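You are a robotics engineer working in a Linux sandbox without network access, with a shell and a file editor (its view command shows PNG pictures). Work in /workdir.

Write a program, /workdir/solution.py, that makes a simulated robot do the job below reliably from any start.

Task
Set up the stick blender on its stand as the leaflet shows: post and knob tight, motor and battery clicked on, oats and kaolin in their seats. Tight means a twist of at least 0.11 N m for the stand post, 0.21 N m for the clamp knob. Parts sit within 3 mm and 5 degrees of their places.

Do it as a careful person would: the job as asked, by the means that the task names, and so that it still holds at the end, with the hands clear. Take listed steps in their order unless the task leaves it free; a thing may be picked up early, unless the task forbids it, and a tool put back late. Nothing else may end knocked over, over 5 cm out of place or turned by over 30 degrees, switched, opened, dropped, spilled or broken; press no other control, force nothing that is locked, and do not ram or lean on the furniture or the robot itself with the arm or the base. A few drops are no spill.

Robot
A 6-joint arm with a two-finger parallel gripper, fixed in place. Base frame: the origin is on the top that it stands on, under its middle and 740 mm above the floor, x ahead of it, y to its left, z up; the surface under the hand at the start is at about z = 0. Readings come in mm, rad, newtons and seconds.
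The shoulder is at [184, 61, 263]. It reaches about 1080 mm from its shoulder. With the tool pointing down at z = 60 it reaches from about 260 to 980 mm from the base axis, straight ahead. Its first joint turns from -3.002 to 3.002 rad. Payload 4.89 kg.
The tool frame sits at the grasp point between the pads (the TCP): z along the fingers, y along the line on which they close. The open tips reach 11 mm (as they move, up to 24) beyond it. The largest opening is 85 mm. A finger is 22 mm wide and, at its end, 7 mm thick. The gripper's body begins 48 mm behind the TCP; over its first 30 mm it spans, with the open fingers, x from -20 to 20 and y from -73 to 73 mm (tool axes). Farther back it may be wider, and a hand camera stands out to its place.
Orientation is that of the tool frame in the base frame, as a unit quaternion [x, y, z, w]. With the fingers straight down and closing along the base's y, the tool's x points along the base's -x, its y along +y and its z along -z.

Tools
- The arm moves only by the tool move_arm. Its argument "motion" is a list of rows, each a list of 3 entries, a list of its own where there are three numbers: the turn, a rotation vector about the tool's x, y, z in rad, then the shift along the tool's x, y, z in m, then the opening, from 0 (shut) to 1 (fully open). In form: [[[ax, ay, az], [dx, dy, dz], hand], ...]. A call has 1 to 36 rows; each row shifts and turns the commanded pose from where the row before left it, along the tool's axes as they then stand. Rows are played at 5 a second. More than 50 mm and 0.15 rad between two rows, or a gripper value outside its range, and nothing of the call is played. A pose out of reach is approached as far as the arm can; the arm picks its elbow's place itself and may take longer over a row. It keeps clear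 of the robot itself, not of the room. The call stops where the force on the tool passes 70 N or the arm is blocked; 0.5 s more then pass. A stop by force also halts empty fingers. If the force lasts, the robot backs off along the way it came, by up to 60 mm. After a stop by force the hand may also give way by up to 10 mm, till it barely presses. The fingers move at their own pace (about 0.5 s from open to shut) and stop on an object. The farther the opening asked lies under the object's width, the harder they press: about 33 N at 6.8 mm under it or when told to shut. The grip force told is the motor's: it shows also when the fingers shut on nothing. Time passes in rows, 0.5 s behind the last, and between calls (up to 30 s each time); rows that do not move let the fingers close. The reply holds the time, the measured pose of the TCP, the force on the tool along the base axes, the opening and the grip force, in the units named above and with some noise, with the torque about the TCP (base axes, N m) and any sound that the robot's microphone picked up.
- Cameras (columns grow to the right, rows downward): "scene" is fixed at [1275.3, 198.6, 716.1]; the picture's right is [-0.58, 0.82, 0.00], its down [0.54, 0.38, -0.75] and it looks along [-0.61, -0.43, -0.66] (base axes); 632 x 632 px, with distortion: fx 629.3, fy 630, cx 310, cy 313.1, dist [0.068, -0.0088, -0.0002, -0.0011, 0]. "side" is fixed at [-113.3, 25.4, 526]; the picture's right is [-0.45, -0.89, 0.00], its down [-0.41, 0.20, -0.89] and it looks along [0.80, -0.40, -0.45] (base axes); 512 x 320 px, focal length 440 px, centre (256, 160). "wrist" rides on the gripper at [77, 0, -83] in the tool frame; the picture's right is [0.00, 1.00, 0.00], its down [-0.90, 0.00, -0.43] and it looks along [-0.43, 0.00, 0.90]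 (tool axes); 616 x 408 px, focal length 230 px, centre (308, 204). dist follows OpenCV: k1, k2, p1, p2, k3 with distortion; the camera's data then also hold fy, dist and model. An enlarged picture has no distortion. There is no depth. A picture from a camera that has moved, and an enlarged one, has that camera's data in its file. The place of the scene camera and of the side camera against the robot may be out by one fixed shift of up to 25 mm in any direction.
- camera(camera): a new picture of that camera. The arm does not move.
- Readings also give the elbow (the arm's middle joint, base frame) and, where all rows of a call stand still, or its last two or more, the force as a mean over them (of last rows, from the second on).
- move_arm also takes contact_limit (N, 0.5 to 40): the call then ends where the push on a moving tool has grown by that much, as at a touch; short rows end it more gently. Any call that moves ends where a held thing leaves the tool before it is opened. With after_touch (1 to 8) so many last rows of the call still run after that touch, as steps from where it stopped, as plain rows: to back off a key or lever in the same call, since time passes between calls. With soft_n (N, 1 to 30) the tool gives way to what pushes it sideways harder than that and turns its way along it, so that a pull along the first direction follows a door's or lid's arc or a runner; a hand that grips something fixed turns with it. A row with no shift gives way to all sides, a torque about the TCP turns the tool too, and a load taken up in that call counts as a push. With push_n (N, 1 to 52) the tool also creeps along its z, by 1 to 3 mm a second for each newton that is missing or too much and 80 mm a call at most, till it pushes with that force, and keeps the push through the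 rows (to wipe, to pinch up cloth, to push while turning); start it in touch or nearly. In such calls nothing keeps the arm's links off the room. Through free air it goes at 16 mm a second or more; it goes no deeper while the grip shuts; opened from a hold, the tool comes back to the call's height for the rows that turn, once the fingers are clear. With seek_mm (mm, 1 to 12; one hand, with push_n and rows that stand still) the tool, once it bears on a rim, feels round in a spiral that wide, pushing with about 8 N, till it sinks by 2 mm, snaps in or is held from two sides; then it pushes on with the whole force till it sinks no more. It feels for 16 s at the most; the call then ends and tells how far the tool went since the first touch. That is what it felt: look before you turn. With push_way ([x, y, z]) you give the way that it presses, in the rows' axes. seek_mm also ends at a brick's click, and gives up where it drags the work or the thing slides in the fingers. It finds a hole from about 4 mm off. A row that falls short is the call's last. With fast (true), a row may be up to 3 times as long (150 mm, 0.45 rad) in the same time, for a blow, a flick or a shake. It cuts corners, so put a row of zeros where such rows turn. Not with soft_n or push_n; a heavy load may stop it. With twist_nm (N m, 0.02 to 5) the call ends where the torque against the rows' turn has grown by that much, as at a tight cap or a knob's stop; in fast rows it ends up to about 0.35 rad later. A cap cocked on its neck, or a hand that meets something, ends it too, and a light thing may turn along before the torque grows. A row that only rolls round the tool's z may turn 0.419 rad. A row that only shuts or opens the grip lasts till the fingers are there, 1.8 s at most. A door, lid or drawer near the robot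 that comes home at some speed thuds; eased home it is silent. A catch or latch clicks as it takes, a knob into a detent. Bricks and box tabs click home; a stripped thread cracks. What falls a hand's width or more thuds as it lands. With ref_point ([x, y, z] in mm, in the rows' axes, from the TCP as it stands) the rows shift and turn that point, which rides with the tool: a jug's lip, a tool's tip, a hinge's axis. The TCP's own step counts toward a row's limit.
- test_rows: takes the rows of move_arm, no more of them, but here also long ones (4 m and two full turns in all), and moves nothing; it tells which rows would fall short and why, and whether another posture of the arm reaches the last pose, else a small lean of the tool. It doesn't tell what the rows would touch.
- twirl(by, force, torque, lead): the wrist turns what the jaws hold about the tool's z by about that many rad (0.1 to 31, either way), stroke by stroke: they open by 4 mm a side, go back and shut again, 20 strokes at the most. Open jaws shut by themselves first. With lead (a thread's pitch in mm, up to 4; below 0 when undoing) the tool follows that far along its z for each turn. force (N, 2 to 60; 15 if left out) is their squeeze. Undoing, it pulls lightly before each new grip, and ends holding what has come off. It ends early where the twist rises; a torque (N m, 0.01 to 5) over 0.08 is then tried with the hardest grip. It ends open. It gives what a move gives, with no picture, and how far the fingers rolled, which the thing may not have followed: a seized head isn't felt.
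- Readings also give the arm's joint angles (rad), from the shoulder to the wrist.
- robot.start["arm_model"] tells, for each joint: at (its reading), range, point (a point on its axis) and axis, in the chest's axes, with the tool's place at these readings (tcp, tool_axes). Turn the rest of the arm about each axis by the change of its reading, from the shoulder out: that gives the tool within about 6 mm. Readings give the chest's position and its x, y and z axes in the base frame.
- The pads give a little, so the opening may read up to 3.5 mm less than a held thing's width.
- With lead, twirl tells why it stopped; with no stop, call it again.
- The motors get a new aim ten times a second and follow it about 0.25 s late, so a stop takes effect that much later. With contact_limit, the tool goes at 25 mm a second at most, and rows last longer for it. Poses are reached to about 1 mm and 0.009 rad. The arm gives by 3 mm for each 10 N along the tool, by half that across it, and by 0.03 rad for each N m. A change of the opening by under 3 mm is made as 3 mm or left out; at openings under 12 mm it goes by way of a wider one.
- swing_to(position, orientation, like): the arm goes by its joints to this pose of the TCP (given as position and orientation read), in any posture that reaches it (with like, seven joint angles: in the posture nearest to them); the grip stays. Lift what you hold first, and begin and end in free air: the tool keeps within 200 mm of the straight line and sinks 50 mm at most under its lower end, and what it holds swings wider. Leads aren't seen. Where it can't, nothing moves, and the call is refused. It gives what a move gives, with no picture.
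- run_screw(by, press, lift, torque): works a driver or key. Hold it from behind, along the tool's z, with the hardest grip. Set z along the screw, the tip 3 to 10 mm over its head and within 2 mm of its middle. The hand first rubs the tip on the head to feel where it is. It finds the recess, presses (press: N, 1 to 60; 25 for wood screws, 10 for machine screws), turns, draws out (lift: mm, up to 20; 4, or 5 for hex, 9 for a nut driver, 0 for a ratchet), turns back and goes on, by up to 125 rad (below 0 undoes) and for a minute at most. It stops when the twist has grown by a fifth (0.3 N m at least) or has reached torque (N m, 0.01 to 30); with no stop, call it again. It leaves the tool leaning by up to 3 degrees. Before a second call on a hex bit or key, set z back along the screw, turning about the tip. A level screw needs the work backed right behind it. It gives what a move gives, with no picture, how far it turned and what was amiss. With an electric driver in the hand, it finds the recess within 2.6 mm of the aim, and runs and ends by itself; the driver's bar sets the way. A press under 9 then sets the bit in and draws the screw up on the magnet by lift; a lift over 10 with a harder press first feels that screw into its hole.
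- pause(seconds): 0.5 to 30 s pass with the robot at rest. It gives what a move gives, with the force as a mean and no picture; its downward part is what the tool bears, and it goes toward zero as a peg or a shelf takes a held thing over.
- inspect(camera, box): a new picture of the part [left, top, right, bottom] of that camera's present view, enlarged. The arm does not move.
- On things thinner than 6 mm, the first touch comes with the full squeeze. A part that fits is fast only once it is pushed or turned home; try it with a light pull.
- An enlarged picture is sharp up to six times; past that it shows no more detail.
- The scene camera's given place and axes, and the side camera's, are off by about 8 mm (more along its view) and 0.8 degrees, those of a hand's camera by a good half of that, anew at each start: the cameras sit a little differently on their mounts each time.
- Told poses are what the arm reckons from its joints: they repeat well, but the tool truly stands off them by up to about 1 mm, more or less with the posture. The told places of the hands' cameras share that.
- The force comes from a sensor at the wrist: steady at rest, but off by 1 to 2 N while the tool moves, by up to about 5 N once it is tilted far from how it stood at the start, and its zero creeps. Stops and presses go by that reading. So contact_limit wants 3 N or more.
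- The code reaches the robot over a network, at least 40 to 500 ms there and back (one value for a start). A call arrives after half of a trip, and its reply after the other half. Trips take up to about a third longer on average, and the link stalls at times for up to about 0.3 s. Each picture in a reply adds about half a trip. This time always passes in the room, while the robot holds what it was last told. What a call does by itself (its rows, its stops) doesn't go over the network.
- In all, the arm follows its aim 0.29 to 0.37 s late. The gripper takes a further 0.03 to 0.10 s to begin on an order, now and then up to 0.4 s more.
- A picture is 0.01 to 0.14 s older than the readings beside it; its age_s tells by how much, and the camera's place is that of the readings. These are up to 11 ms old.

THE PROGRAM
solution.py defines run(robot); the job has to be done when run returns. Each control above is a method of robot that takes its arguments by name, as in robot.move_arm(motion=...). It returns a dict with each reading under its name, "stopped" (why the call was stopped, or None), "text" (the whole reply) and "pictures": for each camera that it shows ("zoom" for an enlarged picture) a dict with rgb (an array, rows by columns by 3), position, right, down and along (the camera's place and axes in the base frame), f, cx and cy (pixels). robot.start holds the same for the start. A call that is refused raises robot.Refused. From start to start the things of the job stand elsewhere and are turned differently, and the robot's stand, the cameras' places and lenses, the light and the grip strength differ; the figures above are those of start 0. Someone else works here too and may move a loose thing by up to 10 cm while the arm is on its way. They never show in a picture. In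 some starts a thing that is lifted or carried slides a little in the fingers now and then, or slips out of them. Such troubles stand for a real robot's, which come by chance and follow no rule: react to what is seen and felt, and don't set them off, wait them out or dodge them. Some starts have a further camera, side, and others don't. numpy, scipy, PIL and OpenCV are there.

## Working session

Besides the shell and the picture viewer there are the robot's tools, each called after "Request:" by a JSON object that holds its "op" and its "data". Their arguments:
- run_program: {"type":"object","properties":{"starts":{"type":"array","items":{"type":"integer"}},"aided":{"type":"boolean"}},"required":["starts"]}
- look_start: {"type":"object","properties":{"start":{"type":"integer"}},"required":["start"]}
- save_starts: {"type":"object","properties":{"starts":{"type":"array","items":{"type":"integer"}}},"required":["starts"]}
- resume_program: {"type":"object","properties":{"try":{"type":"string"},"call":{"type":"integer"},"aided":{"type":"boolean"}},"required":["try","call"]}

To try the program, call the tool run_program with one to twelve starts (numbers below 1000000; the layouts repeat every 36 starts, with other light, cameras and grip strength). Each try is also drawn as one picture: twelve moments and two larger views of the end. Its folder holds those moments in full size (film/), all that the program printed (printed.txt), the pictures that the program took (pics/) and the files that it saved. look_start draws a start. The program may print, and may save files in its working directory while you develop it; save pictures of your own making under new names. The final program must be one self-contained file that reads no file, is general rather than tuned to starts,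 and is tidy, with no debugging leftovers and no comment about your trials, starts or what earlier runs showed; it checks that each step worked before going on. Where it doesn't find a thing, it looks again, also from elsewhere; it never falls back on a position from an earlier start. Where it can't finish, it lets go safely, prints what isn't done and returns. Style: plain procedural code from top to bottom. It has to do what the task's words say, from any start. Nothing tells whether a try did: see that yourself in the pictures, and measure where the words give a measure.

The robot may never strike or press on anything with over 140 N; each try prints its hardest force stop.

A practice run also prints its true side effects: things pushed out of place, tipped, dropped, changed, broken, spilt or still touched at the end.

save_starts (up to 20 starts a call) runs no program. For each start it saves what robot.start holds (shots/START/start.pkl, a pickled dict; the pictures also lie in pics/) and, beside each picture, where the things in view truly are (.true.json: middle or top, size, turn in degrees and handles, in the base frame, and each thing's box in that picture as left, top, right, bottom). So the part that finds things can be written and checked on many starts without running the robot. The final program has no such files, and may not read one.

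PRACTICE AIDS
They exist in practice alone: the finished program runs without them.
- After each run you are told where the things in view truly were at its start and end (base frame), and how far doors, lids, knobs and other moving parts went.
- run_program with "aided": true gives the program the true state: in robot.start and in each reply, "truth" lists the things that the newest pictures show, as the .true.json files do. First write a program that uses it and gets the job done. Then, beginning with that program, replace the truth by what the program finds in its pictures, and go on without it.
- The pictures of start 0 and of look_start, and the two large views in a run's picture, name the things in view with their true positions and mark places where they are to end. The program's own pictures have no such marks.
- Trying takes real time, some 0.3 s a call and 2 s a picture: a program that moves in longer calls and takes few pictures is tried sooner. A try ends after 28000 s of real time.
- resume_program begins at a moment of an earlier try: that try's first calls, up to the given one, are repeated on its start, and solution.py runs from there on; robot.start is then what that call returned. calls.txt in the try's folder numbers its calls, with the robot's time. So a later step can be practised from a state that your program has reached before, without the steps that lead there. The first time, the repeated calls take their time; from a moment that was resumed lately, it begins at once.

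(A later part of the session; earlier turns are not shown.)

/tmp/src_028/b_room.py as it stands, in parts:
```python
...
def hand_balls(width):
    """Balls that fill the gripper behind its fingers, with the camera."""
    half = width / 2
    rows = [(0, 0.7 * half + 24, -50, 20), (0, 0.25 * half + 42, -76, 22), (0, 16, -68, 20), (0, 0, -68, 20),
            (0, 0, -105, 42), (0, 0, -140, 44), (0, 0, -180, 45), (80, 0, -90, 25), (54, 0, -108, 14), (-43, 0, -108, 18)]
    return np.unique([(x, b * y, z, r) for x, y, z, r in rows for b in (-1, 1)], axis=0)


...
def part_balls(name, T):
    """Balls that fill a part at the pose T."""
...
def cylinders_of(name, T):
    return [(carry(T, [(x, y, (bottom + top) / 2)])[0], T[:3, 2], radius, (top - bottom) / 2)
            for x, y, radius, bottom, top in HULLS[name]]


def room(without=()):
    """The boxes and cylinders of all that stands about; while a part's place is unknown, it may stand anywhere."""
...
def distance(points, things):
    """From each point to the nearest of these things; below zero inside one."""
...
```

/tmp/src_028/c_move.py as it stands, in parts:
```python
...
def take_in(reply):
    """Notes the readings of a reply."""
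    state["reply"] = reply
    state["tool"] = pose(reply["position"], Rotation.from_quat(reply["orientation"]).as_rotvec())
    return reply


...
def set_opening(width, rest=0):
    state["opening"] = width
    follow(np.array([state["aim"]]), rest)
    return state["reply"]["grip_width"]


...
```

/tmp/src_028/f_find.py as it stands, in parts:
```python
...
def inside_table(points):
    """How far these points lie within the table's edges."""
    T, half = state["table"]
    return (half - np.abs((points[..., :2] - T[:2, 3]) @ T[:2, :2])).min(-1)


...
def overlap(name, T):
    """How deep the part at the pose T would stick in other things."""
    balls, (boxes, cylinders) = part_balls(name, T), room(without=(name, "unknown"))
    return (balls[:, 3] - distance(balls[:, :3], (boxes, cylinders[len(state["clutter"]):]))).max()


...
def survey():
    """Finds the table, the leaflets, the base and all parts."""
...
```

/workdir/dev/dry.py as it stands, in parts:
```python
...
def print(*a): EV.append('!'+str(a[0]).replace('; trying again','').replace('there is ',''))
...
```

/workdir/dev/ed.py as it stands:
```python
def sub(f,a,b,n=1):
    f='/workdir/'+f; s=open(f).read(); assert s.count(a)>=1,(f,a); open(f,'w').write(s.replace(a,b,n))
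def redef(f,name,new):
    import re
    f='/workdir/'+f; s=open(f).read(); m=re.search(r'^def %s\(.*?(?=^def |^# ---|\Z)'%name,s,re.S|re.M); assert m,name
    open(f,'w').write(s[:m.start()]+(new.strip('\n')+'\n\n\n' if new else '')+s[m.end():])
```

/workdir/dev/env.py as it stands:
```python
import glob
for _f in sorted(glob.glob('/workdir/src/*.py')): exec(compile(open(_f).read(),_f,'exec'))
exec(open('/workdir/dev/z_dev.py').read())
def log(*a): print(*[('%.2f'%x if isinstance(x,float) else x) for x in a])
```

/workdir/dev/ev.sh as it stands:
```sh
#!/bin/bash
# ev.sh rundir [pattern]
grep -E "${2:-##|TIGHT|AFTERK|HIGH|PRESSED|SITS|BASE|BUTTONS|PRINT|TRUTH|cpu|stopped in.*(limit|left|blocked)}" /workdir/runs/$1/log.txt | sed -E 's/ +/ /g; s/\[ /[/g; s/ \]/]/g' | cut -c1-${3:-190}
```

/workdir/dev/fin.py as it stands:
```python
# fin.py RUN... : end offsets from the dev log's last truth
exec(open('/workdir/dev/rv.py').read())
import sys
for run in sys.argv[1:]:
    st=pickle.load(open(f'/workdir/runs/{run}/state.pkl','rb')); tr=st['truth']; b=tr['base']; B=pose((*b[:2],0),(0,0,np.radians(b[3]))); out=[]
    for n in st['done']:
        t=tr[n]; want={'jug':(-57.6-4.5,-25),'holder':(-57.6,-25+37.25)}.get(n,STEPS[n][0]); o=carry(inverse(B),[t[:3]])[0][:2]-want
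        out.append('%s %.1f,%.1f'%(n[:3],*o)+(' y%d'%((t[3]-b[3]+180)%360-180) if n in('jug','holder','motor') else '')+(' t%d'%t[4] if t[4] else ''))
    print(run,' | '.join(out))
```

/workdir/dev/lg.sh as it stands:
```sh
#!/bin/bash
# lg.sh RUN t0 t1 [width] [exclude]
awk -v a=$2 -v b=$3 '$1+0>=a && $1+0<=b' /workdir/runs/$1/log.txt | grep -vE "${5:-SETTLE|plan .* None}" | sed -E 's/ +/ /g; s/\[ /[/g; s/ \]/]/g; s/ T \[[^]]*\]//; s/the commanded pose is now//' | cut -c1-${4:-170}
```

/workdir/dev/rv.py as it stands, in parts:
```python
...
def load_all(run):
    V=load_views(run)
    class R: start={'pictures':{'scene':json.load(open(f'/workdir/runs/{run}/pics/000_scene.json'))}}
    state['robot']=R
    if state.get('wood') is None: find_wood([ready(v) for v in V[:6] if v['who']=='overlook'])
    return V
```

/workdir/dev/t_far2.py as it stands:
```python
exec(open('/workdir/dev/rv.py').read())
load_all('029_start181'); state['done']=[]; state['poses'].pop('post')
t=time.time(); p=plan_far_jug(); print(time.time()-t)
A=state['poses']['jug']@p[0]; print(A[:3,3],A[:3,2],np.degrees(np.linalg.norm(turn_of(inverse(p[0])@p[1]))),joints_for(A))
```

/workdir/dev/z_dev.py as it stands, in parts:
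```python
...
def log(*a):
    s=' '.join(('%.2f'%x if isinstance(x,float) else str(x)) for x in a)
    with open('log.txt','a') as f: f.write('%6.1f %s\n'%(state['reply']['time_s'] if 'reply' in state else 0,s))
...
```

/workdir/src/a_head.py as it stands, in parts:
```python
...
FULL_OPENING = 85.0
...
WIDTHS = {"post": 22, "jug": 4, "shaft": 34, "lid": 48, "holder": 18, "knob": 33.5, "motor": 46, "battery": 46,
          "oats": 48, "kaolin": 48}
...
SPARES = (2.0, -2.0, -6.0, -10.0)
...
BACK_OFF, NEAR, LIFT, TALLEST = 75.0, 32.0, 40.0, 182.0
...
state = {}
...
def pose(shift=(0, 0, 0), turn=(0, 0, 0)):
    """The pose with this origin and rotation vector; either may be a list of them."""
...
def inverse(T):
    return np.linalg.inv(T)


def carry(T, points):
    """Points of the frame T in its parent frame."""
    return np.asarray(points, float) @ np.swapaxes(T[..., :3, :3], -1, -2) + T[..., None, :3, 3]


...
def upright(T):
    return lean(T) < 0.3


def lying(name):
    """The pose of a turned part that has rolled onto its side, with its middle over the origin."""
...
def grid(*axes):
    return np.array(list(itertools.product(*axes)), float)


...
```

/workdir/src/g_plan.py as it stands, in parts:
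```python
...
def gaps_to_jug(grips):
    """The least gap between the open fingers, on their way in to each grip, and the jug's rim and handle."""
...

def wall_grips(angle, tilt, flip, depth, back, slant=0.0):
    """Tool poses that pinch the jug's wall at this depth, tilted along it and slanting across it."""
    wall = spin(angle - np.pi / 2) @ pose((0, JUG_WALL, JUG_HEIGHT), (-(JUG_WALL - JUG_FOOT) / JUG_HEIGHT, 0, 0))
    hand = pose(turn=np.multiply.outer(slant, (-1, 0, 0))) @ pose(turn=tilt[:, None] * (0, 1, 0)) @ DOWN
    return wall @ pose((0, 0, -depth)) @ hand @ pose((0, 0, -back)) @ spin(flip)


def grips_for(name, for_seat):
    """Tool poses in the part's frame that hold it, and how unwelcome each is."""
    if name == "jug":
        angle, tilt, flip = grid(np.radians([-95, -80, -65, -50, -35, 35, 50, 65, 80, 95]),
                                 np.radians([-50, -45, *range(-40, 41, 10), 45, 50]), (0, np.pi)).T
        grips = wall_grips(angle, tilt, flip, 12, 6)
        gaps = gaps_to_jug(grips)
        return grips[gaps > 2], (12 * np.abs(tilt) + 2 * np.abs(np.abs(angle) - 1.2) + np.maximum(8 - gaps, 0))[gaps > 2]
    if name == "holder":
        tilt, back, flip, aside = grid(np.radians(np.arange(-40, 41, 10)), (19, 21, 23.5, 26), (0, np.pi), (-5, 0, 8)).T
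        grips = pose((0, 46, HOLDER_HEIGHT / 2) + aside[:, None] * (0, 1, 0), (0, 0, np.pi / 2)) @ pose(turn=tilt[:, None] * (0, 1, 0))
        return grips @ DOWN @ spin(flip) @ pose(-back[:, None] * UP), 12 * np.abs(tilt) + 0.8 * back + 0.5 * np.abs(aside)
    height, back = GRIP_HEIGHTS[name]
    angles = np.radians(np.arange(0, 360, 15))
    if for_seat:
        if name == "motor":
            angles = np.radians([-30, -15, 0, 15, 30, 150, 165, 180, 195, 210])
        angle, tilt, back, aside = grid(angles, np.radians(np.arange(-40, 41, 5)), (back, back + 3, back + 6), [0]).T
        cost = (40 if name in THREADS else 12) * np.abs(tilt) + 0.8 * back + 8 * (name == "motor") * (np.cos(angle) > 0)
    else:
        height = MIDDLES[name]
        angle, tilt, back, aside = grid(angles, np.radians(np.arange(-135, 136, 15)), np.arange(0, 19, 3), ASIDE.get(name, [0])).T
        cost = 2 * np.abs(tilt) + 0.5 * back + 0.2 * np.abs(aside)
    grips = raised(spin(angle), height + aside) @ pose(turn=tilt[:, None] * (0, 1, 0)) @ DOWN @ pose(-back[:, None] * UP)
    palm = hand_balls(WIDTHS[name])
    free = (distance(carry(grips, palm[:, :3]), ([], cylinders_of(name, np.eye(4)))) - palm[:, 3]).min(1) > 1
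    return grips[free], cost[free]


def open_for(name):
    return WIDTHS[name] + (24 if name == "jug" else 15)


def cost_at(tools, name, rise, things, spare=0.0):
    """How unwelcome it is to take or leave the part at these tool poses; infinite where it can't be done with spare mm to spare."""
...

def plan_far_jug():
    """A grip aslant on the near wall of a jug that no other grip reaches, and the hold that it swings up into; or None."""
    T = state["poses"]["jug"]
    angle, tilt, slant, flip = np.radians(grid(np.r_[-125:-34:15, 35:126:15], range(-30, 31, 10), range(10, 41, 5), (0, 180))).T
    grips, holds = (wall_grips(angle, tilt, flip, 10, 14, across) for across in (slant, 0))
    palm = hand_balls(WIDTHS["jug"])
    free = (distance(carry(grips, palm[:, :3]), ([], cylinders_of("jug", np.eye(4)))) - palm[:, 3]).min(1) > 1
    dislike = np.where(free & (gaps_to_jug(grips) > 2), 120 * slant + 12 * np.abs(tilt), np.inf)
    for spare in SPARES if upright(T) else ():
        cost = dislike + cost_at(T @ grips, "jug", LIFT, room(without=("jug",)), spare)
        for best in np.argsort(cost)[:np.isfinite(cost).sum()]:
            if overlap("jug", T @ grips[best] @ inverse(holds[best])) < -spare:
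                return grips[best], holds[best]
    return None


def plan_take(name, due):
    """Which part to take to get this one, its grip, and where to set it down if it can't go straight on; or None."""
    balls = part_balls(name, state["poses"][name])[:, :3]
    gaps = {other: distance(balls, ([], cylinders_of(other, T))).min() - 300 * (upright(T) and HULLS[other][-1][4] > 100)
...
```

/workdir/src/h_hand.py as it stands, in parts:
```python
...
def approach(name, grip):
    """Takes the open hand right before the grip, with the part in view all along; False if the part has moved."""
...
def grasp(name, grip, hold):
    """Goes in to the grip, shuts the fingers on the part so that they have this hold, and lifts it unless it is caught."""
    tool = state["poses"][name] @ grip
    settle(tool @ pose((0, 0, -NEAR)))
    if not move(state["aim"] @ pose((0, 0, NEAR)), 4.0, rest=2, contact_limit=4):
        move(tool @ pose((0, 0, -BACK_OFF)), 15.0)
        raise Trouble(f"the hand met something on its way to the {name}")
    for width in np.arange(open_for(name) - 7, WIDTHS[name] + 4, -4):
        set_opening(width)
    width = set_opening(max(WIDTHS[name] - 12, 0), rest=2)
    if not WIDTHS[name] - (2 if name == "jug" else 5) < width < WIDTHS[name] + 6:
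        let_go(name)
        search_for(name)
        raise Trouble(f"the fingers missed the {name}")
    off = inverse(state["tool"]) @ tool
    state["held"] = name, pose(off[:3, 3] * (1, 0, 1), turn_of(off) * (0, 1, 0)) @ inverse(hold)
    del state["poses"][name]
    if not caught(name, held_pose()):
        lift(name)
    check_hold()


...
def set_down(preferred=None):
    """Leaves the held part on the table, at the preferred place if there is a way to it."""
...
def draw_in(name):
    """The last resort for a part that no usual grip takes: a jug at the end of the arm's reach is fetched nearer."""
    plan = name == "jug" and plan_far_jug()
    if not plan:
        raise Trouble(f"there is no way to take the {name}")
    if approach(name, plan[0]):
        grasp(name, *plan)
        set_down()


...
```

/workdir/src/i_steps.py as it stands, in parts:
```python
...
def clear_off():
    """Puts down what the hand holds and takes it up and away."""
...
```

```bash
cd /workdir; dev/lg.sh 030_start181 191 240 150 | head -32; echo; dev/lg.sh 030_start182 170 222 150 | sed -n '/slant/,$p' | head -40
```

```text
 192.0 move<settle [969.6 -398.9 141.6] F [-0.23, 0.14, 1.34] w 28.10 
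 194.7 move<grasp [979.6 -411.4 114.] F [-0.58, 0.45, 0.59] w 28.10 
 195.8 set_opening<grasp [979.6 -411.4 114.] F [-0.74, 0.51, 0.44] w 21.20 
 196.9 set_opening<grasp [979.6 -411.4 114.] F [-0.73, 0.52, 0.48] w 17.10 
 198.0 set_opening<grasp [979.5 -411.4 114.] F [-0.79, 0.54, 0.44] w 13.30 
 199.1 set_opening<grasp [979.6 -411.4 114.] F [-0.67, 0.65, 0.51] w 8.40 
 200.7 set_opening<grasp [979.6 -411.4 114.5] F [-0.9, 0.48, 1.15] w 6.70 
 203.4 move<lift [980. -411.4 153.5] F [-0.85, 0.31, 0.17] w 6.70 
 203.4 fit in_hand jug share 0.63 at [1023.11 -389.67 38.28] moved [-1.22 -2.26 -0.51] turn [-0.23 0.38 -0.13]
 203.4 fit fit jug share 0.65 at [1023.11 -389.84 38.25] moved [0.02 0.04 -0.01] turn [0.01 -0.02 -1.14]
 203.4 fit in_hand jug share 0.65 at [1023.11 -389.84 38.25] moved [-1.22 -2.42 -0.54] turn [-0.38 0.35 -1.1]
 203.4 ## set_down
 211.4 travel<<genexpr> [797.8 -26.6 186.1] F [1.18, 0.56, 1.06] w 6.40 
 211.4 fit in_hand jug share 0.63 at [780.1 19.65 71.31] moved [0.22 -0.36 -0.3] turn [-0.22 -0.09 -0.14]
 211.4 fit fit jug share 0.63 at [779.98 19.65 71.33] moved [-0.13 -0. 0.07] turn [0. 0.29 1.69]
 211.4 fit in_hand jug share 0.63 at [779.98 19.65 71.33] moved [0.1 -0.36 -0.28] turn [-0.2 0.05 0.61]
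 214.4 move<lower [796.8 -26.9 188.2] F [1.4, 0.6, 0.7] w 6.40 
 218.5 move<lower [796.5 -25.8 122.] F [1.5, 0.6, 1.0] w 6.40 
 219.8 move<settle [796.5 -25.8 122.2] F [1.58, 0.56, 1.12] w 6.40 
 221.1 move<settle [796.9 -26.5 121.1] F [1.06, 0.7, 1.2] w 6.40 
 222.4 move<settle [798. -26.1 121.] F [1.35, 0.96, 1.14] w 6.40 
 223.7 move<settle [796.9 -26.7 120.6] F [1.3, 0.66, 1.0] w 6.40 
 225.9 move<lower [797. -26.9 114.4] F [1.5, 0.6, 1.9] w 6.40 stopped in row 8: the force on the tool changed by as much as was asked; th 
 225.9 HIGH jug -0.29
 227.4 set_opening<let_go [797. -26.9 114.3] F [1.23, 0.58, 1.63] w 28.10 
 229.5 move<let_go [766. -48.2 178.8] F [1.06, 0.86, 1.06] w 28.10 
 231.0 set_opening<open_wide [766.1 -48.2 178.7] F [1.14, 0.85, 1.0] w 85.30 
 231.0 plan jug pick [801.36 65.8 114.42] [-0.03 -0.07 -1.] place [775.6 70.34 114.42] [0.01 -0.08 -1.] 0.48
 232.9 set_opening<approach [766.1 -48.1 178.7] F [1.16, 0.89, 0.98] w 27.50 
 236.7 travel<approach [804. 71.3 190.] F [0.17, -0.3, 0.15] w 27.50 
 236.7 fit fit jug share 0.75 at [779.25 19.14 0.] moved [0. -0. 0.] turn [0. 0. -0.]
 236.7 fit on_table jug share 0.75 at [779.25 19.14 0.] moved [-0.75 -0.86 0.] turn [0. 0. -0.26]
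```

```bash
cd /workdir; dev/lg.sh 030_start182 150 222 150 | sed -n '/slant/,$p' | head -40; echo; dev/lg.sh 030_start186 150 222 150 | sed -n '/slant/,$p' | head -12
```

```text
 163.3 ## slant 40
 175.7 set_opening<approach [390.1 -241.1 258.] F [0.33, 1.03, 0.31] w 27.50 
 180.6 travel<approach [878.6 -228. 176.1] F [-1.16, -0.3, -0.31] w 27.50 
 180.6 fit fit jug share 0.70 at [845.31 -334.44 0.] moved [-0. 0.02 0.] turn [0. 0. 0.03]
 180.6 fit on_table jug share 0.70 at [845.31 -334.44 0.] moved [-0.02 -0.12 0.] turn [0. 0. -0.6]
 183.3 move<approach [879.3 -228.5 176.3] F [-1.5, -0.6, -0.4] w 27.50 
 186.4 move<approach [869.9 -257.7 144.9] F [-1.37, -0.09, 0.12] w 27.50 
 186.4 fit fit jug share 0.72 at [845.07 -334.49 0.] moved [0. 0. 0.] turn [0. 0. 0.]
 186.4 fit on_table jug share 0.72 at [845.07 -334.49 0.] moved [-0.23 -0.05 0.] turn [0. 0. 0.07]
 189.3 move<settle [869.9 -257.7 144.9] F [-1.32, -0.13, 0.27] w 27.50 
 190.8 move<settle [869.9 -255.6 144.2] F [-1.47, -0.35, -0.18] w 27.50 
 192.3 move<settle [869.9 -255.6 143.] F [-1.67, -0.11, 0.03] w 27.50 
 193.7 move<settle [868.8 -255.8 143.] F [-1.49, -0.17, -0.12] w 27.50 
 196.6 move<grasp [862.5 -277.4 120.6] F [-1.48, -0.14, 0.05] w 27.50 
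 197.7 set_opening<grasp [862.6 -277.3 120.5] F [-1.57, -0.12, 0.09] w 20.90 
 199.4 set_opening<grasp [862.6 -277.3 120.5] F [-1.54, -0.04, 0.02] w 16.80 
 199.4 TRUTH jug [850. -335. 60. 168. 0.] -> [848. -341. 63. 168. 5.]
 201.1 set_opening<grasp [862.6 -277.3 120.4] F [-1.66, -0.21, 0.06] w 12.50 
 201.1 TRUTH jug [848. -341. 63. 168. 5.] -> [845. -350. 68. 168. 15.]
 202.3 set_opening<grasp [862.6 -277.3 120.4] F [-1.68, -0.33, 0.15] w 7.20 
 202.3 TRUTH jug [845. -350. 68. 168. 15.] -> [842. -361. 94. 167. 38.]
 204.0 set_opening<grasp [862.6 -277.3 120.2] F [-1.59, -0.35, -0.09] w 2.90 
 206.8 move<lift [862.3 -277.2 160.3] F [-2.04, -0.2, -0.96] w 2.90 
 206.8 fit in_hand jug share 0.23 at [826.47 -392.37 99.34] moved [-0.79 -1.4 0.93] turn [-0.5 0.52 0.35]
 206.8 fit fit jug share 0.52 at [825.27 -393.24 89.27] moved [0.32 -0.77 -0.67] turn [-0.12 0.09 0.2]
 206.8 fit in_hand jug share 0.52 at [825.27 -393.24 89.27] moved [-1.99 -2.27 -9.14] turn [1.88 -0.89 -1.8]
 206.8 fit fit jug share 0.61 at [826.1 -395.16 87.2] moved [0.01 -0.01 0.] turn [0. 0.01 0.02]
 206.8 fit in_hand jug share 0.61 at [826.1 -395.16 87.2] moved [0.96 2.5 -4.08] turn [2.37 -1.04 -0.13]
 206.8 ## set_down
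 212.4 travel<<genexpr> [862.6 -258.5 333.8] F [-1.8, -1.0, -0.4] w 0.00 stopped in row 5: the held thing left the tool;  t 
 212.4 PRINT the jug has left the fingers
 212.4 ## recover jug
 212.4 TRUTH motor [922. -86. 23. 30. 90.] -> [921. -82. 23. 120. 90.]
 214.0 recover<h [862.6 -258.1 333.9] F [-1.66, -1.11, -0.44] w 0.00 
 214.0 TRUTH jug [887. -220. 48. 136. 84.] -> [883. -217. 49. 136. 84.]
 215.7 set_opening<let_go [862.6 -258.1 333.9] F [-1.69, -1.11, -0.43] w 28.10 
 217.9 move<let_go [876.6 -209.5 388.8] F [-1.89, -0.63, -0.55] w 28.10 
 219.6 set_opening<open_wide [876.6 -209.6 388.7] F [-1.67, -0.93, -0.72] w 84.70 
 219.6 ## search_for jug
 219.6 Traceback (most recent call last):

 168.4 ## slant 40
 181.7 set_opening<approach [778.8 11.6 261.2] F [-1.48, -0.1, -0.04] w 27.60 
 186.2 travel<approach [975.1 -234.5 173.5] F [-4.16, -0.58, 0.61] w 27.60 
 186.2 fit fit jug share 0.67 at [1019.06 -338.17 -0.] moved [-0. 0. 0.] turn [0. 0. 0.01]
 186.2 fit on_table jug share 0.67 at [1019.06 -338.17 -0.] moved [0.54 -0.6 -0.] turn [0. 0. -0.54]
 188.9 move<approach [976.4 -234.2 173.4] F [-4.4, -1.0, 1.1] w 27.60 
 191.9 move<approach [987.3 -262.4 142.6] F [-4.03, -0.3, 0.83] w 27.60 
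 191.9 fit fit jug share 0.67 at [1018.89 -338.35 -0.] moved [0.01 -0.02 -0.] turn [0. 0. -0.06]
 191.9 fit on_table jug share 0.67 at [1018.89 -338.35 -0.] moved [-0.17 -0.18 -0.] turn [0. 0. -0.32]
 194.8 move<settle [987.3 -262.3 142.7] F [-4.09, -0.26, 0.75] w 27.60 
 196.2 move<settle [988.5 -261.9 142.7] F [-4.59, -0.47, 0.77] w 27.60 
 197.8 move<settle [988.2 -261.8 143.7] F [-4.28, -0.61, 0.56] w 27.60 
```

```bash
cd /workdir; python3 - <<'E'
exec(open('dev/ed.py').read())
sub('src/h_hand.py','''    for width in np.arange(open_for(name) - 7, WIDTHS[name] + 4, -4):
        set_opening(width)
''','''    if hold is grip:
        set_opening(WIDTHS[name] + 8)
''')
redef('src/g_plan.py','plan_far_jug','''
def plan_far_jug():
    """For a jug that no square grip reaches: a grip aslant on its near wall, the hold that it swings up into, a place close by."""
    T, things = state["poses"]["jug"], room(without=("jug",))
    angle, tilt, slant, flip = np.radians(grid(np.r_[-125:-34:15, 35:126:15], range(-30, 31, 10), range(10, 36, 5), (0, 180))).T
    grips, holds = (wall_grips(angle, tilt, flip, 14, 10, across) for across in (slant, 0))
    dislike = np.where(palm_is_free("jug", grips) & (gaps_to_jug(grips) > 2), 120 * slant + 12 * np.abs(tilt), np.inf)
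    shifts = grid(range(-140, 141, 20), range(-140, 141, 20), [0])
    places, balls = pose(shifts) @ T, part_balls("jug", np.eye(4))
    points = carry(places, balls[:, :3])
    roomy = (np.minimum(distance(points, things), inside_table(points)) - balls[:, 3]).min(1) > 10
    for spare in SPARES if upright(T) and roomy.any() else ():
        cost = dislike + cost_at(T @ grips, "jug", LIFT, things, spare)
        for best in np.argsort(cost)[:np.isfinite(cost).sum()]:
            there = cost_at(places[roomy] @ holds[best], "jug", LIFT, things, spare) + 0.2 * np.linalg.norm(shifts[roomy], axis=1)
            if np.isfinite(there).any() and overlap("jug", T @ grips[best] @ inverse(holds[best])) < -spare:
                return grips[best], holds[best], places[roomy][there.argmin()]
    return None
''')
sub('src/g_plan.py','''    palm = hand_balls(WIDTHS[name])
    free = (distance(carry(grips, palm[:, :3]), ([], cylinders_of(name, np.eye(4)))) - palm[:, 3]).min(1) > 1
''','''    free = palm_is_free(name, grips)
''')
sub('src/g_plan.py','''def wall_grips(''','''def palm_is_free(name, grips):
    """At which of the grips the hand behind the fingers keeps off the part."""
    palm = hand_balls(WIDTHS[name])
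    return (distance(carry(grips, palm[:, :3]), ([], cylinders_of(name, np.eye(4)))) - palm[:, 3]).min(1) > 1


def wall_grips(''')
sub('src/h_hand.py','''    if approach(name, plan[0]):
        grasp(name, *plan)
        set_down()
''','''    grip, hold, place = plan
    if approach(name, grip):
        grasp(name, grip, hold)
        set_down(place)
''')
E
cat > dev/y_far.py <<'E'
# experiment: fetch the jug with a forced slant, stop
def run(robot):
    state.clear()
    state.update(robot=robot, poses={}, done=[], fastened=set(), fixtures=[], leaflets=[], clutter=[], held=None, unknown=True,
                 seat=np.zeros(6), told_shift=np.zeros(6), opening=FULL_OPENING)
    take_in(robot.start); state["aim"] = state["tool"]
    survey()
    g=globals(); gr=g['grid']
    for want in (20,30,35):
        def grid_(*a):
            if len(a)==4 and isinstance(a[2],range) and a[2]==range(10,36,5): a=(a[0],a[1],[want],a[3])
            return gr(*a)
        g['grid']=grid_
        log('## slant',want)
        try: draw_in('jug')
        except Trouble as t: log('PRINT',t); break
        g['grid']=gr
    clear_off()
E
dev/build.sh y_far.py z_dev.py; echo 'print(p[2][:3,3],state["poses"]["jug"][:3,3])' >> dev/t_far2.py; python3 dev/t_far2.py
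```

```text
1.1331124305725098
[1003.03 -478.94  113.59] [ 0.59 -0.37 -0.71] 29.999999999999996 (array([-0.6 ,  1.49,  0.28,  2.55,  1.54,  0.91]), np.True_)
[ 977.51 -451.06    0.  ] [1057.51 -471.06    0.  ]
```

Request:
{"op": "run_program", "data": {"starts": [181,187], "aided": true}}

```text
start 181: the program ran to its end; ended at 323 s after 133 calls; force stops 0; side effects: none; picture: runs/031_start181/film.png
truly, at the start (base frame, mm): blender stand base middle [805.0, -249.0, 15.0], turned 95.0 degrees; blending jug middle [1025.0, -381.0, 60.0], turned -83.0 degrees; stand blender shaft middle [950.0, -218.0, 90.0], turned 180.0 degrees; splash lid middle [551.0, -420.0, 17.0], turned 175.0 degrees; holder arm middle [617.0, -92.0, 7.0], turned -93.0 degrees; oats dose jar middle [466.0, -188.0, 28.0], turned -130.0 degrees; kaolin dose jar middle [367.0, -296.0, 28.0], turned 111.0 degrees; stand post middle [522.0, -310.0, 13.0], turned -30.0 degrees; clamp knob middle [360.0, -170.0, 11.0], turned 138.0 degrees; blender motor middle [961.0, -147.0, 23.0], turned 168.0 degrees; battery pack middle [647.0, -304.0, 22.0], turned -13.0 degrees
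truly, at the end (base frame, mm): blender stand base middle [805.0, -249.0, 15.0], turned 95.0 degrees; blending jug middle [964.0, -340.0, 60.0], turned -83.0 degrees; stand blender shaft middle [950.0, -218.0, 90.0], turned 180.0 degrees; splash lid middle [551.0, -420.0, 17.0], turned 175.0 degrees; holder arm middle [617.0, -92.0, 7.0], turned -93.0 degrees; oats dose jar middle [466.0, -188.0, 28.0], turned -130.0 degrees; kaolin dose jar middle [367.0, -296.0, 28.0], turned 111.0 degrees; stand post middle [522.0, -310.0, 13.0], turned -30.0 degrees; clamp knob middle [360.0, -170.0, 11.0], turned 138.0 degrees; blender motor middle [961.0, -147.0, 23.0], turned 168.0 degrees; battery pack middle [647.0, -304.0, 22.0], turned -13.0 degrees

start 187: the program ran to its end; ended at 334 s after 133 calls; force stops 0; side effects: none; picture: runs/031_start187/film.png
truly, at the start (base frame, mm): blender stand base middle [811.0, -332.0, 15.0], turned -177.0 degrees; blending jug middle [1064.0, -353.0, 60.0], turned -33.0 degrees; stand blender shaft middle [954.0, -144.0, 90.0], turned 179.0 degrees; splash lid middle [580.0, -413.0, 17.0], turned 180.0 degrees; holder arm middle [608.0, -267.0, 7.0], turned 179.0 degrees; oats dose jar middle [458.0, -491.0, 28.0], turned -107.0 degrees; kaolin dose jar middle [485.0, -224.0, 28.0], turned 17.0 degrees; stand post middle [701.0, -129.0, 13.0], turned 26.0 degrees; clamp knob middle [649.0, -637.0, 11.0], turned 79.0 degrees; blender motor middle [767.0, -156.0, 23.0], turned 34.0 degrees; battery pack middle [497.0, -141.0, 22.0], turned -57.0 degrees; letter a block middle [355.0, -183.0, 12.0], turned 180.0 degrees; letter t block middle [300.0, -183.0, 12.0], turned 180.0 degrees; letter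 n block middle [355.0, -248.0, 12.0], turned -90.0 degrees; letter l block middle [300.0, -248.0, 12.0], turned 0.0 degrees
truly, at the end (base frame, mm): blender stand base middle [811.0, -332.0, 15.0], turned -177.0 degrees; blending jug middle [984.0, -231.0, 60.0], turned -33.0 degrees; stand blender shaft middle [954.0, -144.0, 90.0], turned 179.0 degrees; splash lid middle [580.0, -413.0, 17.0], turned 180.0 degrees; holder arm middle [608.0, -267.0, 7.0], turned 179.0 degrees; oats dose jar middle [458.0, -491.0, 28.0], turned -107.0 degrees; kaolin dose jar middle [485.0, -224.0, 28.0], turned 17.0 degrees; stand post middle [701.0, -129.0, 13.0], turned 26.0 degrees; clamp knob middle [649.0, -637.0, 11.0], turned 79.0 degrees; blender motor middle [767.0, -156.0, 23.0], turned 34.0 degrees; battery pack middle [497.0, -141.0, 22.0], turned -57.0 degrees
```

```bash
cd /workdir; for r in 031_start181 031_start187; do dev/ev.sh $r "slant|TRUTH jug|PRINT|HIGH|fit in_hand|set_opening<grasp" 150 | cut -c1-140; echo; done
```

```text
 162.2 ## slant 20
 194.6 TRUTH jug [1025. -381. 60. -83. 0.] -> [1036. -387. 77. -87. 19.]
 196.1 set_opening<grasp [971.5 -375.1 115.1] F [-0.16, 0.26, 1.09] T [0.1, 0.04, -0.05] w 5.20 
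 198.9 fit in_hand jug share 0.26 at [1055.76 -394.77 62.51] moved [-0.84 0.08 -1.19] turn [0.29 0.62 -0.31]
 198.9 fit in_hand jug share 0.61 at [1053.4 -400.53 60.62] moved [-3.2 -5.67 -3.09] turn [-1.38 1.84 -3.39]
 203.3 fit in_hand jug share 0.66 at [964.05 -348.2 70.55] moved [-0.07 -0.21 0.08] turn [0.01 -0.02 -0.12]
 203.3 fit in_hand jug share 0.67 at [964.06 -348.08 70.6] moved [-0.05 -0.1 0.12] turn [0.09 -0.04 -0.1]
 217.6 HIGH jug -0.13
 222.7 ## slant 30
 241.9 TRUTH jug [964. -341. 60. -83. 0.] -> [980. -340. 86. -83. 28.]
 243.4 set_opening<grasp [907.6 -349. 113.9] F [0.53, 1.18, 1.7] T [-0.05, 0.22, -0.12] w 2.90 
 246.1 fit in_hand jug share 0.45 at [1006.91 -344.44 75.12] moved [-2.26 1.24 -2.9] turn [0.2 1.57 -0.39]
 246.1 fit in_hand jug share 0.65 at [1008.16 -346.07 72.54] moved [-1.01 -0.4 -5.48] turn [-0.82 1.95 -0.08]
 250.0 fit in_hand jug share 0.72 at [964.64 -347.94 70.19] moved [0.39 0.08 -0.1] turn [0.02 -0.27 -0.11]
 250.0 fit in_hand jug share 0.72 at [964.69 -348.05 70.13] moved [0.44 -0.03 -0.16] turn [-0.09 -0.29 -0.19]
 264.4 HIGH jug 0.20
 269.5 ## slant 35
 289.2 TRUTH jug [964. -341. 60. -83. 0.] -> [985. -340. 90. -84. 33.]
 290.7 set_opening<grasp [907.8 -350. 114.3] F [0.66, 0.92, 1.96] T [0.01, 0.27, -0.11] w 2.90 
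 293.4 fit in_hand jug share 0.26 at [1013.35 -343.54 86.25] moved [-2.65 1.12 -2.37] turn [-0.04 1.6 -0.02]
 293.4 fit in_hand jug share 0.51 at [1016.31 -344.09 82.46] moved [0.31 0.57 -6.16] turn [-0.21 1.64 0.72]
 293.4 fit in_hand jug share 0.63 at [1017.82 -345.22 80.06] moved [-4.53 -0.8 -0.84] turn [-0.34 2.03 0.12]
 299.5 fit in_hand jug share 0.72 at [964.04 -347.42 69.55] moved [0.42 0.16 -0.13] turn [0.01 -0.26 -0.06]
 299.5 fit in_hand jug share 0.72 at [964.04 -347.61 69.47] moved [0.42 -0.02 -0.22] turn [-0.14 -0.22 -0.11]
 314.0 HIGH jug 0.12

 163.6 ## slant 20
 196.6 TRUTH jug [1064. -353. 60. -33. 0.] -> [1077. -349. 76. -37. 19.]
 198.2 set_opening<grasp [1015.8 -369.6 113.8] F [-0.09, 1.29, 0.97] T [-0.19, 0.12, -0.06] w 5.20 
 200.9 fit in_hand jug share 0.19 at [1098.4 -342.56 62.25] moved [0.07 0.19 -0.67] turn [-0.13 -0. 0.28]
 200.9 fit in_hand jug share 0.58 at [1098.61 -344.63 58.51] moved [0.27 -1.88 -4.41] turn [1.06 1.95 -2.25]
 204.7 fit in_hand jug share 0.59 at [1027.08 -334.7 70.31] moved [0.06 0.06 -0.05] turn [0.02 -0.06 0.03]
 204.7 fit in_hand jug share 0.59 at [1027.08 -334.6 70.3] moved [0.05 0.16 -0.06] turn [0.07 -0.07 0.01]
 217.4 HIGH jug -0.38
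 222.7 ## slant 30
 242.3 TRUTH jug [1023. -333. 60. -34. 0.] -> [1041. -332. 85. -42. 27.]
 243.8 set_opening<grasp [974.6 -356.5 114.7] F [-0.62, 0.37, -0.09] T [-0.1, -0.01, -0.01] w 4.50 
 246.5 fit in_hand jug share 0.19 at [1068.54 -319.24 77.37] moved [-0.51 -0.2 -0.37] turn [0.2 0.26 -0.41]
 246.5 fit in_hand jug share 0.43 at [1075.26 -325.74 72.73] moved [6.21 -6.69 -5.01] turn [0.52 0.05 -6.71]
 246.5 fit in_hand jug share 0.52 at [1070.19 -327.58 71.81] moved [-4.05 -10.58 2.36] turn [-0.98 2.62 -5.74]
 246.5 fit in_hand jug share 0.37 at [1088.18 -330.11 58.24] moved [8.73 -15.15 -2.92] turn [-2.65 -1.12 -8.96]
 246.5 fit in_hand jug share 0.32 at [1087.05 -327.99 55.04] moved [2.39 -15.08 2.17] turn [-2. 0.16 -8.4]
 246.5 fit in_hand jug share 0.32 at [1071.51 -335.29 84.93] moved [7.67 -14.2 -1.1] turn [-1.49 -1.42 -8.42]
 246.5 fit in_hand jug share 0.49 at [1070.67 -328.28 71.12] moved [1.63 -9.24 -6.62] turn [-1.5 2.6 -5.95]
 246.5 fit in_hand jug share 0.52 at [1070.22 -327.61 71.78] moved [-9.23 -12.65 10.63] turn [-1. 2.62 -5.74]
 257.4 fit in_hand jug share 0.58 at [986.98 -234.27 70.68] moved [0.16 0.03 -0.02] turn [0.11 -0.2 -0.08]
 257.4 fit in_hand jug share 0.58 at [987.07 -234.49 70.66] moved [0.25 -0.19 -0.04] turn [-0.17 -0.36 -0.07]
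 270.8 HIGH jug 0.34
 275.8 ## slant 35
 294.7 TRUTH jug [984. -232. 60. -33. 0.] -> [1004. -229. 90. -42. 33.]
 296.1 set_opening<grasp [935.2 -256.1 113.6] F [-1.33, 0.3, -0.48] T [-0.06, -0.15, -0.01] w 4.90 
 298.8 fit in_hand jug share 0.19 at [1034.9 -216.26 87.06] moved [-0.24 -0.5 -0.78] turn [-0.1 0.34 -0.04]
 298.8 fit in_hand jug share 0.43 at [1037.37 -222.13 82.21] moved [2.22 -6.37 -5.63] turn [-0.81 2.28 -3.88]
 298.8 fit in_hand jug share 0.42 at [1040.22 -220.89 82.74] moved [-0.8 -7.48 2.65] turn [-0.21 1.02 -3.98]
 298.8 fit in_hand jug share 0.37 at [1042.24 -223.88 75.04] moved [-4.66 -12.83 2.69] turn [-2.18 2.16 -5.35]
 298.8 fit in_hand jug share 0.33 at [1052.02 -223.1 68.35] moved [-0.74 -14.4 3.74] turn [-2.21 0.13 -6.03]
 298.8 fit in_hand jug share 0.30 at [1035.51 -232.05 91.53] moved [6.23 -13.94 -4.06] turn [-3.53 -0.62 -6.89]
 298.8 fit in_hand jug share 0.46 at [1036.47 -224.92 79.64] moved [1.32 -9.17 -8.2] turn [-2.41 3.26 -4.49]
 298.8 fit in_hand jug share 0.46 at [1036.39 -224.9 79.63] moved [-10.5 -13.85 7.28] turn [-2.4 3.29 -4.48]
 310.6 fit in_hand jug share 0.52 at [989.01 -233.32 69.69] moved [1.61 1.02 0.05] turn [0.46 -0.98 -0.09]
 310.6 fit in_hand jug share 0.55 at [988.72 -231.96 69.83] moved [1.31 2.38 0.2] turn [1.24 -1. -0.33]
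 324.8 HIGH jug 0.35
```

```bash
cd /workdir; cat > dev/t_far3.py <<'E'
exec(open('/workdir/dev/rv.py').read())
load_all('029_start181'); things=([],[])
for name in('motor','post','shaft'):
    print(name)
    grips=grips_for(name,False)[0]
    for r in range(1020,1121,20):
        row=[]
        for psi in range(0,181,15) if name!='shaft' else [0]:
            b=-0.1; T=pose((60+r*np.cos(b),r*np.sin(b),0),(0,0,b+np.pi+np.radians(psi)))
            if name!='shaft': T=T@lying(name)
            row.append('%3d'%np.isfinite(cost_at(T@grips,name,LIFT,things,-2)).sum())
        print(r,*row)
E
python3 dev/t_far3.py; python3 - <<'E'
import glob,re,json,numpy as np,pickle,os
# radii of far parts at the start over all logged runs
R={}
for d in sorted(glob.glob('/workdir/runs/02[1-9]_start*')):
    if not os.path.exists(d+'/log.txt'): continue
    lay=int(d.split('start')[1])%36
    for l in open(d+'/log.txt'):
        m=re.match(r'\s*([\d.]+)\s+confirm (\w+) \w+ sure ([\d.-]+) at \[(.*?)\]',l)
        if m and float(m[1])<260 and float(m[3])>1:
            p=np.array(m[4].split(),float); R.setdefault(m[2],{}).setdefault(d,np.hypot(p[0]-60,p[1]))
for n,v in R.items(): print(n,len(v),np.percentile(list(v.values()),(0,50,75,90,100)).round())
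E
```

```text
motor
1020  82 140 128  80  38   6   6   6  24  60 112  84  93
1040  64  94  75  32   0   0   6   2   0  22  56  66  65
1060  30  46  18   2   0   0   0   0   0   0  18  36  34
1080   0   3   0   0   0   0   0   0   0   0   2   7  14
1100   0   0   0   0   0   0   0   0   0   0   0   0   0
1120   0   0   0   0   0   0   0   0   0   0   0   0   0
post
1020   4  10   9   5   0   0   0   0   2  10  12   8  10
1040   3   6   4   0   0   0   0   0   0   4  10   5   5
1060   2   4   2   0   0   0   0   0   0   0   4   5   5
1080   1   2   0   0   0   0   0   0   0   0   0   2   2
1100   0   0   0   0   0   0   0   0   0   0   0   0   2
1120   0   0   0   0   0   0   0   0   0   0   0   0   0
shaft
1020 250
1040 165
1060 103
1080  32
1100   0
1120   0
lid 72 [484. 569. 619. 664. 708.]
jug 71 [ 845.  964. 1016. 1054. 1070.]
knob 71 [322. 526. 594. 809. 869.]
oats 70 [192. 512. 608. 644. 665.]
kaolin 70 [290. 442. 481. 554. 626.]
motor 69 [ 562.  841.  948.  987. 1021.]
holder 70 [285. 517. 541. 594. 705.]
battery 70 [310. 431. 487. 615. 676.]
shaft 70 [634. 849. 905. 916. 968.]
post 64 [226. 527. 644. 751. 793.]
```

```bash
cd /workdir; python3 dev/fin.py $(cd runs; echo 028_start* 029_start*) 2>&1 | sed -E 's/_start//; s/ \| (oat|kao|kno|bat)[^|]*//g' | cut -c1-150; dev/ev.sh 029_start189 "do_step|AFTERK|TRUTH (shaft|lid|holder|jug|base)|SITS (shaft|lid|holder|jug)|TIGHT|BASE" 175 | awk '$1>560' | uniq | head -30
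```

```text
028112 pos 0.4,0.1 | jug 0.3,0.7 y1 | sha 0.8,-0.0 | lid 0.8,-0.0 | hol 0.9,-0.2 y1| mot 0.8,-0.0 y0| oat 0.4,0.2
028150 pos 0.7,0.0 | jug -0.8,-0.8 y0 | sha -0.3,-1.0 | lid 0.7,-0.0 | hol -0.0,-0.2 y0| mot -0.3,-1.0 y-1| oat -0.9,-1.8
028161 pos -0.5,0.0 | jug 0.0,-2.2 y1 | sha -0.6,-0.0 | lid -0.5,-1.0 | hol -0.9,-0.3 y0| mot -0.6,-0.0 y2| oat -0.3,0.8
028166 pos 0.5,0.5 | jug -1.1,-0.5 y-1 | sha -0.3,0.8 | lid -1.3,1.0 | hol -0.3,-0.1 y-1| mot -0.3,0.8 y0| oat -0.9,-0.4
02830 pos -0.4,0.0 | jug -1.9,-1.0 y0 | sha -0.4,-0.0 | lid -1.4,-0.0 | hol -0.4,-0.2 y0| mot -0.4,-0.0 y2| oat -0.6,-0.0
02831 pos -0.4,0.0 | jug -1.9,0.0 y0 | sha -0.4,0.0 | lid 0.6,0.0 | hol 0.6,-0.2 y0| mot -0.4,0.0 y0| oat -0.6,-1.0
02859 pos 0.1,0.1 | jug -0.2,-0.4 y0 | sha 0.4,-0.4 | lid 0.6,-1.4 | hol 0.4,-1.0 y0| mot 0.4,-0.4 y0| oat -0.0,-1.3
02874 pos 0.4,-0.9 | jug -0.6,-1.3 y0 | sha 0.9,-1.0 | lid -0.2,-0.1 | hol 0.9,-1.2 y0| mot 0.9,-1.0 y0| oat 0.4,-0.8
02881 pos 0.7,0.1 | jug 1.2,0.2 y-1 | sha 1.8,0.8 | lid 2.7,-0.2 | hol 1.4,0.7 y1| mot 1.8,0.8 y-3| oat 0.1,0.3
02886 pos -0.3,0.4 | jug -1.1,-1.4 y0 | sha 0.5,-0.7 | lid 0.5,-0.7 | hol 1.1,-0.4 y0| mot 0.5,-0.7 y0| oat 0.5,-0.0
029180 pos 0.6,-0.9 | jug -0.8,0.3 y0 | sha 0.7,-0.1 | lid -0.3,-0.0 | hol 0.2,-1.2 y0| mot 0.7,-0.1 y0| oat 0.0,-0.7
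029181 pos -0.4,0.3
029182 pos 0.4,0.1 | jug -0.6,-1.3 y0 | sha -0.1,-1.1 | lid -1.2,-0.1 | hol -0.1,-0.3 y0| mot -0.1,-1.1 y0| oat 0.3,1.2
029183 pos -0.0,0.3 | jug -1.8,1.2 y0 | sha -1.2,0.7 | lid -1.2,0.7 | hol -0.1,0.8 y-1| mot -1.2,0.7 y0| oat 0.6,0.3
029184 pos 0.4,0.1 | jug 0.3,-0.3 y0 | sha 1.8,0.0 | lid 1.8,1.0 | hol 0.9,-0.2 y1| mot 1.8,1.0 y-2| oat 1.4,0.2
029185 pos -0.5,-0.4 | jug -0.5,-1.6 y1 | sha 1.3,-1.0 | lid 1.1,-2.0 | hol -0.3,-0.9 y1| mot 1.3,-1.0 y0| oat 0.8,1.8
029186 pos -0.3,1.1 | jug -1.8,0.2 y0 | sha -1.3,1.0 | lid -2.3,0.1 | hol 0.0,0.8 y-1| mot -1.3,1.0 y0| oat -0.8,-0.8
029187 pos 0.7,0.1 | jug -0.3,0.2 y1 | sha 1.2,-0.1 | lid 1.2,-0.1 | hol 0.2,-0.2 y0| mot 1.2,-0.1 y2| oat 0.6,-0.3
029188 pos -0.4,1.0 | jug -1.9,0.0 y0 | sha -1.4,0.0 | lid -1.4,0.0 | hol -0.4,0.8 y0| mot -1.4,0.0 y0| oat -0.6,0.0
029189 pos 0.7,0.1 | jug 1.2,0.2 y-1 | sha 2.7,-0.2 | lid 2.7,-0.2 | hol 1.3,-0.3 y1| mot 2.7,-0.2 y-2
 598.3 SITS shaft True [0.7 -0.04 0.48] [0. 0.02 -30.] pose [582.62 -279.59 20.48] truth [583. -279. 110. 156. 0.]
 598.3 ## do_step lid
 672.2 SITS lid True [1.12 -0.53 -0.] [-0.05 -0.18 30.] pose [583.07 -280.05 130.] truth [583. -280. 147. -146. 0.]
 672.2 ## do_step holder
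 753.5 SITS holder True [0.63 0.48 -0.17] [0.21 0.38 0.47] pose [582.52 -279.08 164.03] truth [580. -242. 171. 4. 0.]
 753.5 ## do_step knob
 973.7 TRUTH shaft [583. -279. 110. 156. 0.] -> [587. -278. 110. 157. 0.]
 973.7 TRUTH lid [583. -280. 147. -146. 0.] -> [586. -278. 147. -147. 0.]
 973.7 TRUTH holder [580. -242. 171. 4. 0.] -> [583. -241. 171. 8. 0.]
1023.2 TRUTH holder [583. -241. 171. 8. 0.] -> [580. -242. 171. 5. 0.]
1030.6 TIGHT knob True truth [576. -194. 104. 35. 0.] [580. -242. 171. 4. 0.]
1039.8 AFTERKNOB [('holder', array([0.65, 0.53])), ('shaft', array([1. , 0.55]))]
1039.8 ## do_step motor
1177.7 TRUTH shaft [587. -278. 110. 157. 0.] -> [584. -279. 110. 157. 1.]
1220.1 ## do_step battery
1300.3 ## do_step oats
1637.5 SITS jug True [-0.05 -0.06 0.19] [0.06 -0. -0.05] pose [581.87 -279.66 16.19] truth [578. -279. 76. 3. 0.]
1637.5 SITS shaft True [1. 0.55 0.49] [0. 0.02 -30.] pose [582.88 -278.98 20.49] truth [584. -279. 110. 156. 0.]
1637.5 SITS lid True [1.12 -0.53 -0.] [-0.05 -0.18 30.] pose [583.07 -280.05 130.] truth [584. -279. 147. -147. 0.]
1637.5 SITS holder True [0.65 0.53 -0.12] [0.2 0.38 0.37] pose [582.53 -279.03 164.08] truth [580. -242. 171. 5. 0.]
```

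```bash
cd /workdir; dev/lg.sh 029_start189 1160 1204 165 | cut -c1-165 | grep -v "fit on_table base" | head -40
```

```text
1163.9 travel<<genexpr> [581.6 -278.7 327.8] F [-0.11, -0.59, -3.4] w 45.60 
1163.9 fit in_hand motor share 0.67 at [581.66 -279.14 246.36] moved [-0.03 -0.06 0.09] turn [0. 0. 0.]
1163.9 fit in_hand motor share 0.70 at [581.38 -279.03 246.36] moved [-0.31 0.05 0.09] turn [0.05 0.07 -0.]
1168.5 move<lower [581.6 -278.7 327.8] F [0.1, -0.5, -3.3] w 45.60 
1171.8 move<lower [582.1 -278.7 283.] F [-0.2, -0.1, -2.7] w 45.60 
1173.2 move<settle [582.1 -278.7 283.] F [-0.21, -0.18, -2.66] w 45.60 
1174.7 move<settle [583.5 -278.8 283.9] F [-0.66, 0.0, -2.92] w 45.60 
1176.2 move<settle [583.5 -278.8 283.9] F [-0.74, -0.02, -2.92] w 45.60 
1177.7 move<settle [582.8 -279.5 283.9] F [-0.76, 0.09, -3.08] w 45.60 
1177.7 TRUTH shaft [587. -278. 110. 157. 0.] -> [584. -279. 110. 157. 1.]
1181.8 move<lower [583. -279.3 270.3] F [0.1, 0.2, -1.8] w 45.60 stopped in row 17: the force on the tool changed by as much as was asked; t 
1181.8 fit in_hand motor share 0.68 at [582.55 -279.6 188.86] moved [-0.06 -0.13 0.07] turn [-0. -0. 0.]
1181.8 fit in_hand motor share 0.69 at [582.6 -279.67 188.77] moved [-0.02 -0.2 -0.02] turn [-0.11 0.04 -0.]
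1181.8 HIGH motor 2.69
1186.5 press<h [582.8 -279.7 269.4] F [-0.07, 0.98, 7.35] w 45.60 
1186.5 PRESSED (12, 10) {} [582.71 -280.11 187.79] False
1189.5 press<h [583. -279.5 268.] F [-0.66, 2.2, 17.24] w 45.60 heard: snap
1189.5 PRESSED (22, 10) {} [582.94 -280.27 186.39] True
1191.5 press<h [583. -279.5 267.9] F [0.25, 2.09, 19.2] w 45.60 
1191.5 PRESSED (22, 4) {} [582.94 -280.27 186.29] False
1193.7 press<h [582.8 -279.5 268.4] F [0.29, 0.24, 1.24] w 45.60 
1193.7 PRESSED (2, 6) {} [582.52 -280.22 186.79] False
1195.4 set_opening<let_go [582.7 -279.4 267.2] F [-0.49, -0.27, -0.19] w 61.20 
1197.7 move<let_go [581.5 -279.3 342.6] F [0.01, 0.07, 0.4] w 61.20 
1199.2 set_opening<open_wide [581.5 -279.3 342.6] F [0.24, 0.04, 0.23] w 85.20 
1203.2 travel<go_to_see [621.6 -238.4 433.4] F [-0.96, 0.6, -0.38] w 85.20 
1203.2 fit measure motor share 0.80 at [583.9 -278.65 186.34] moved [1.27 0.53 0.34] turn [-0.08 -0.03 -0.]
1203.2 SITS motor False [-0.81 2.04 0.34] [0.02 -0.08 -0.] pose [583.9 -278.65 186.34] truth [584. -279. 244. 4. 0.]
```

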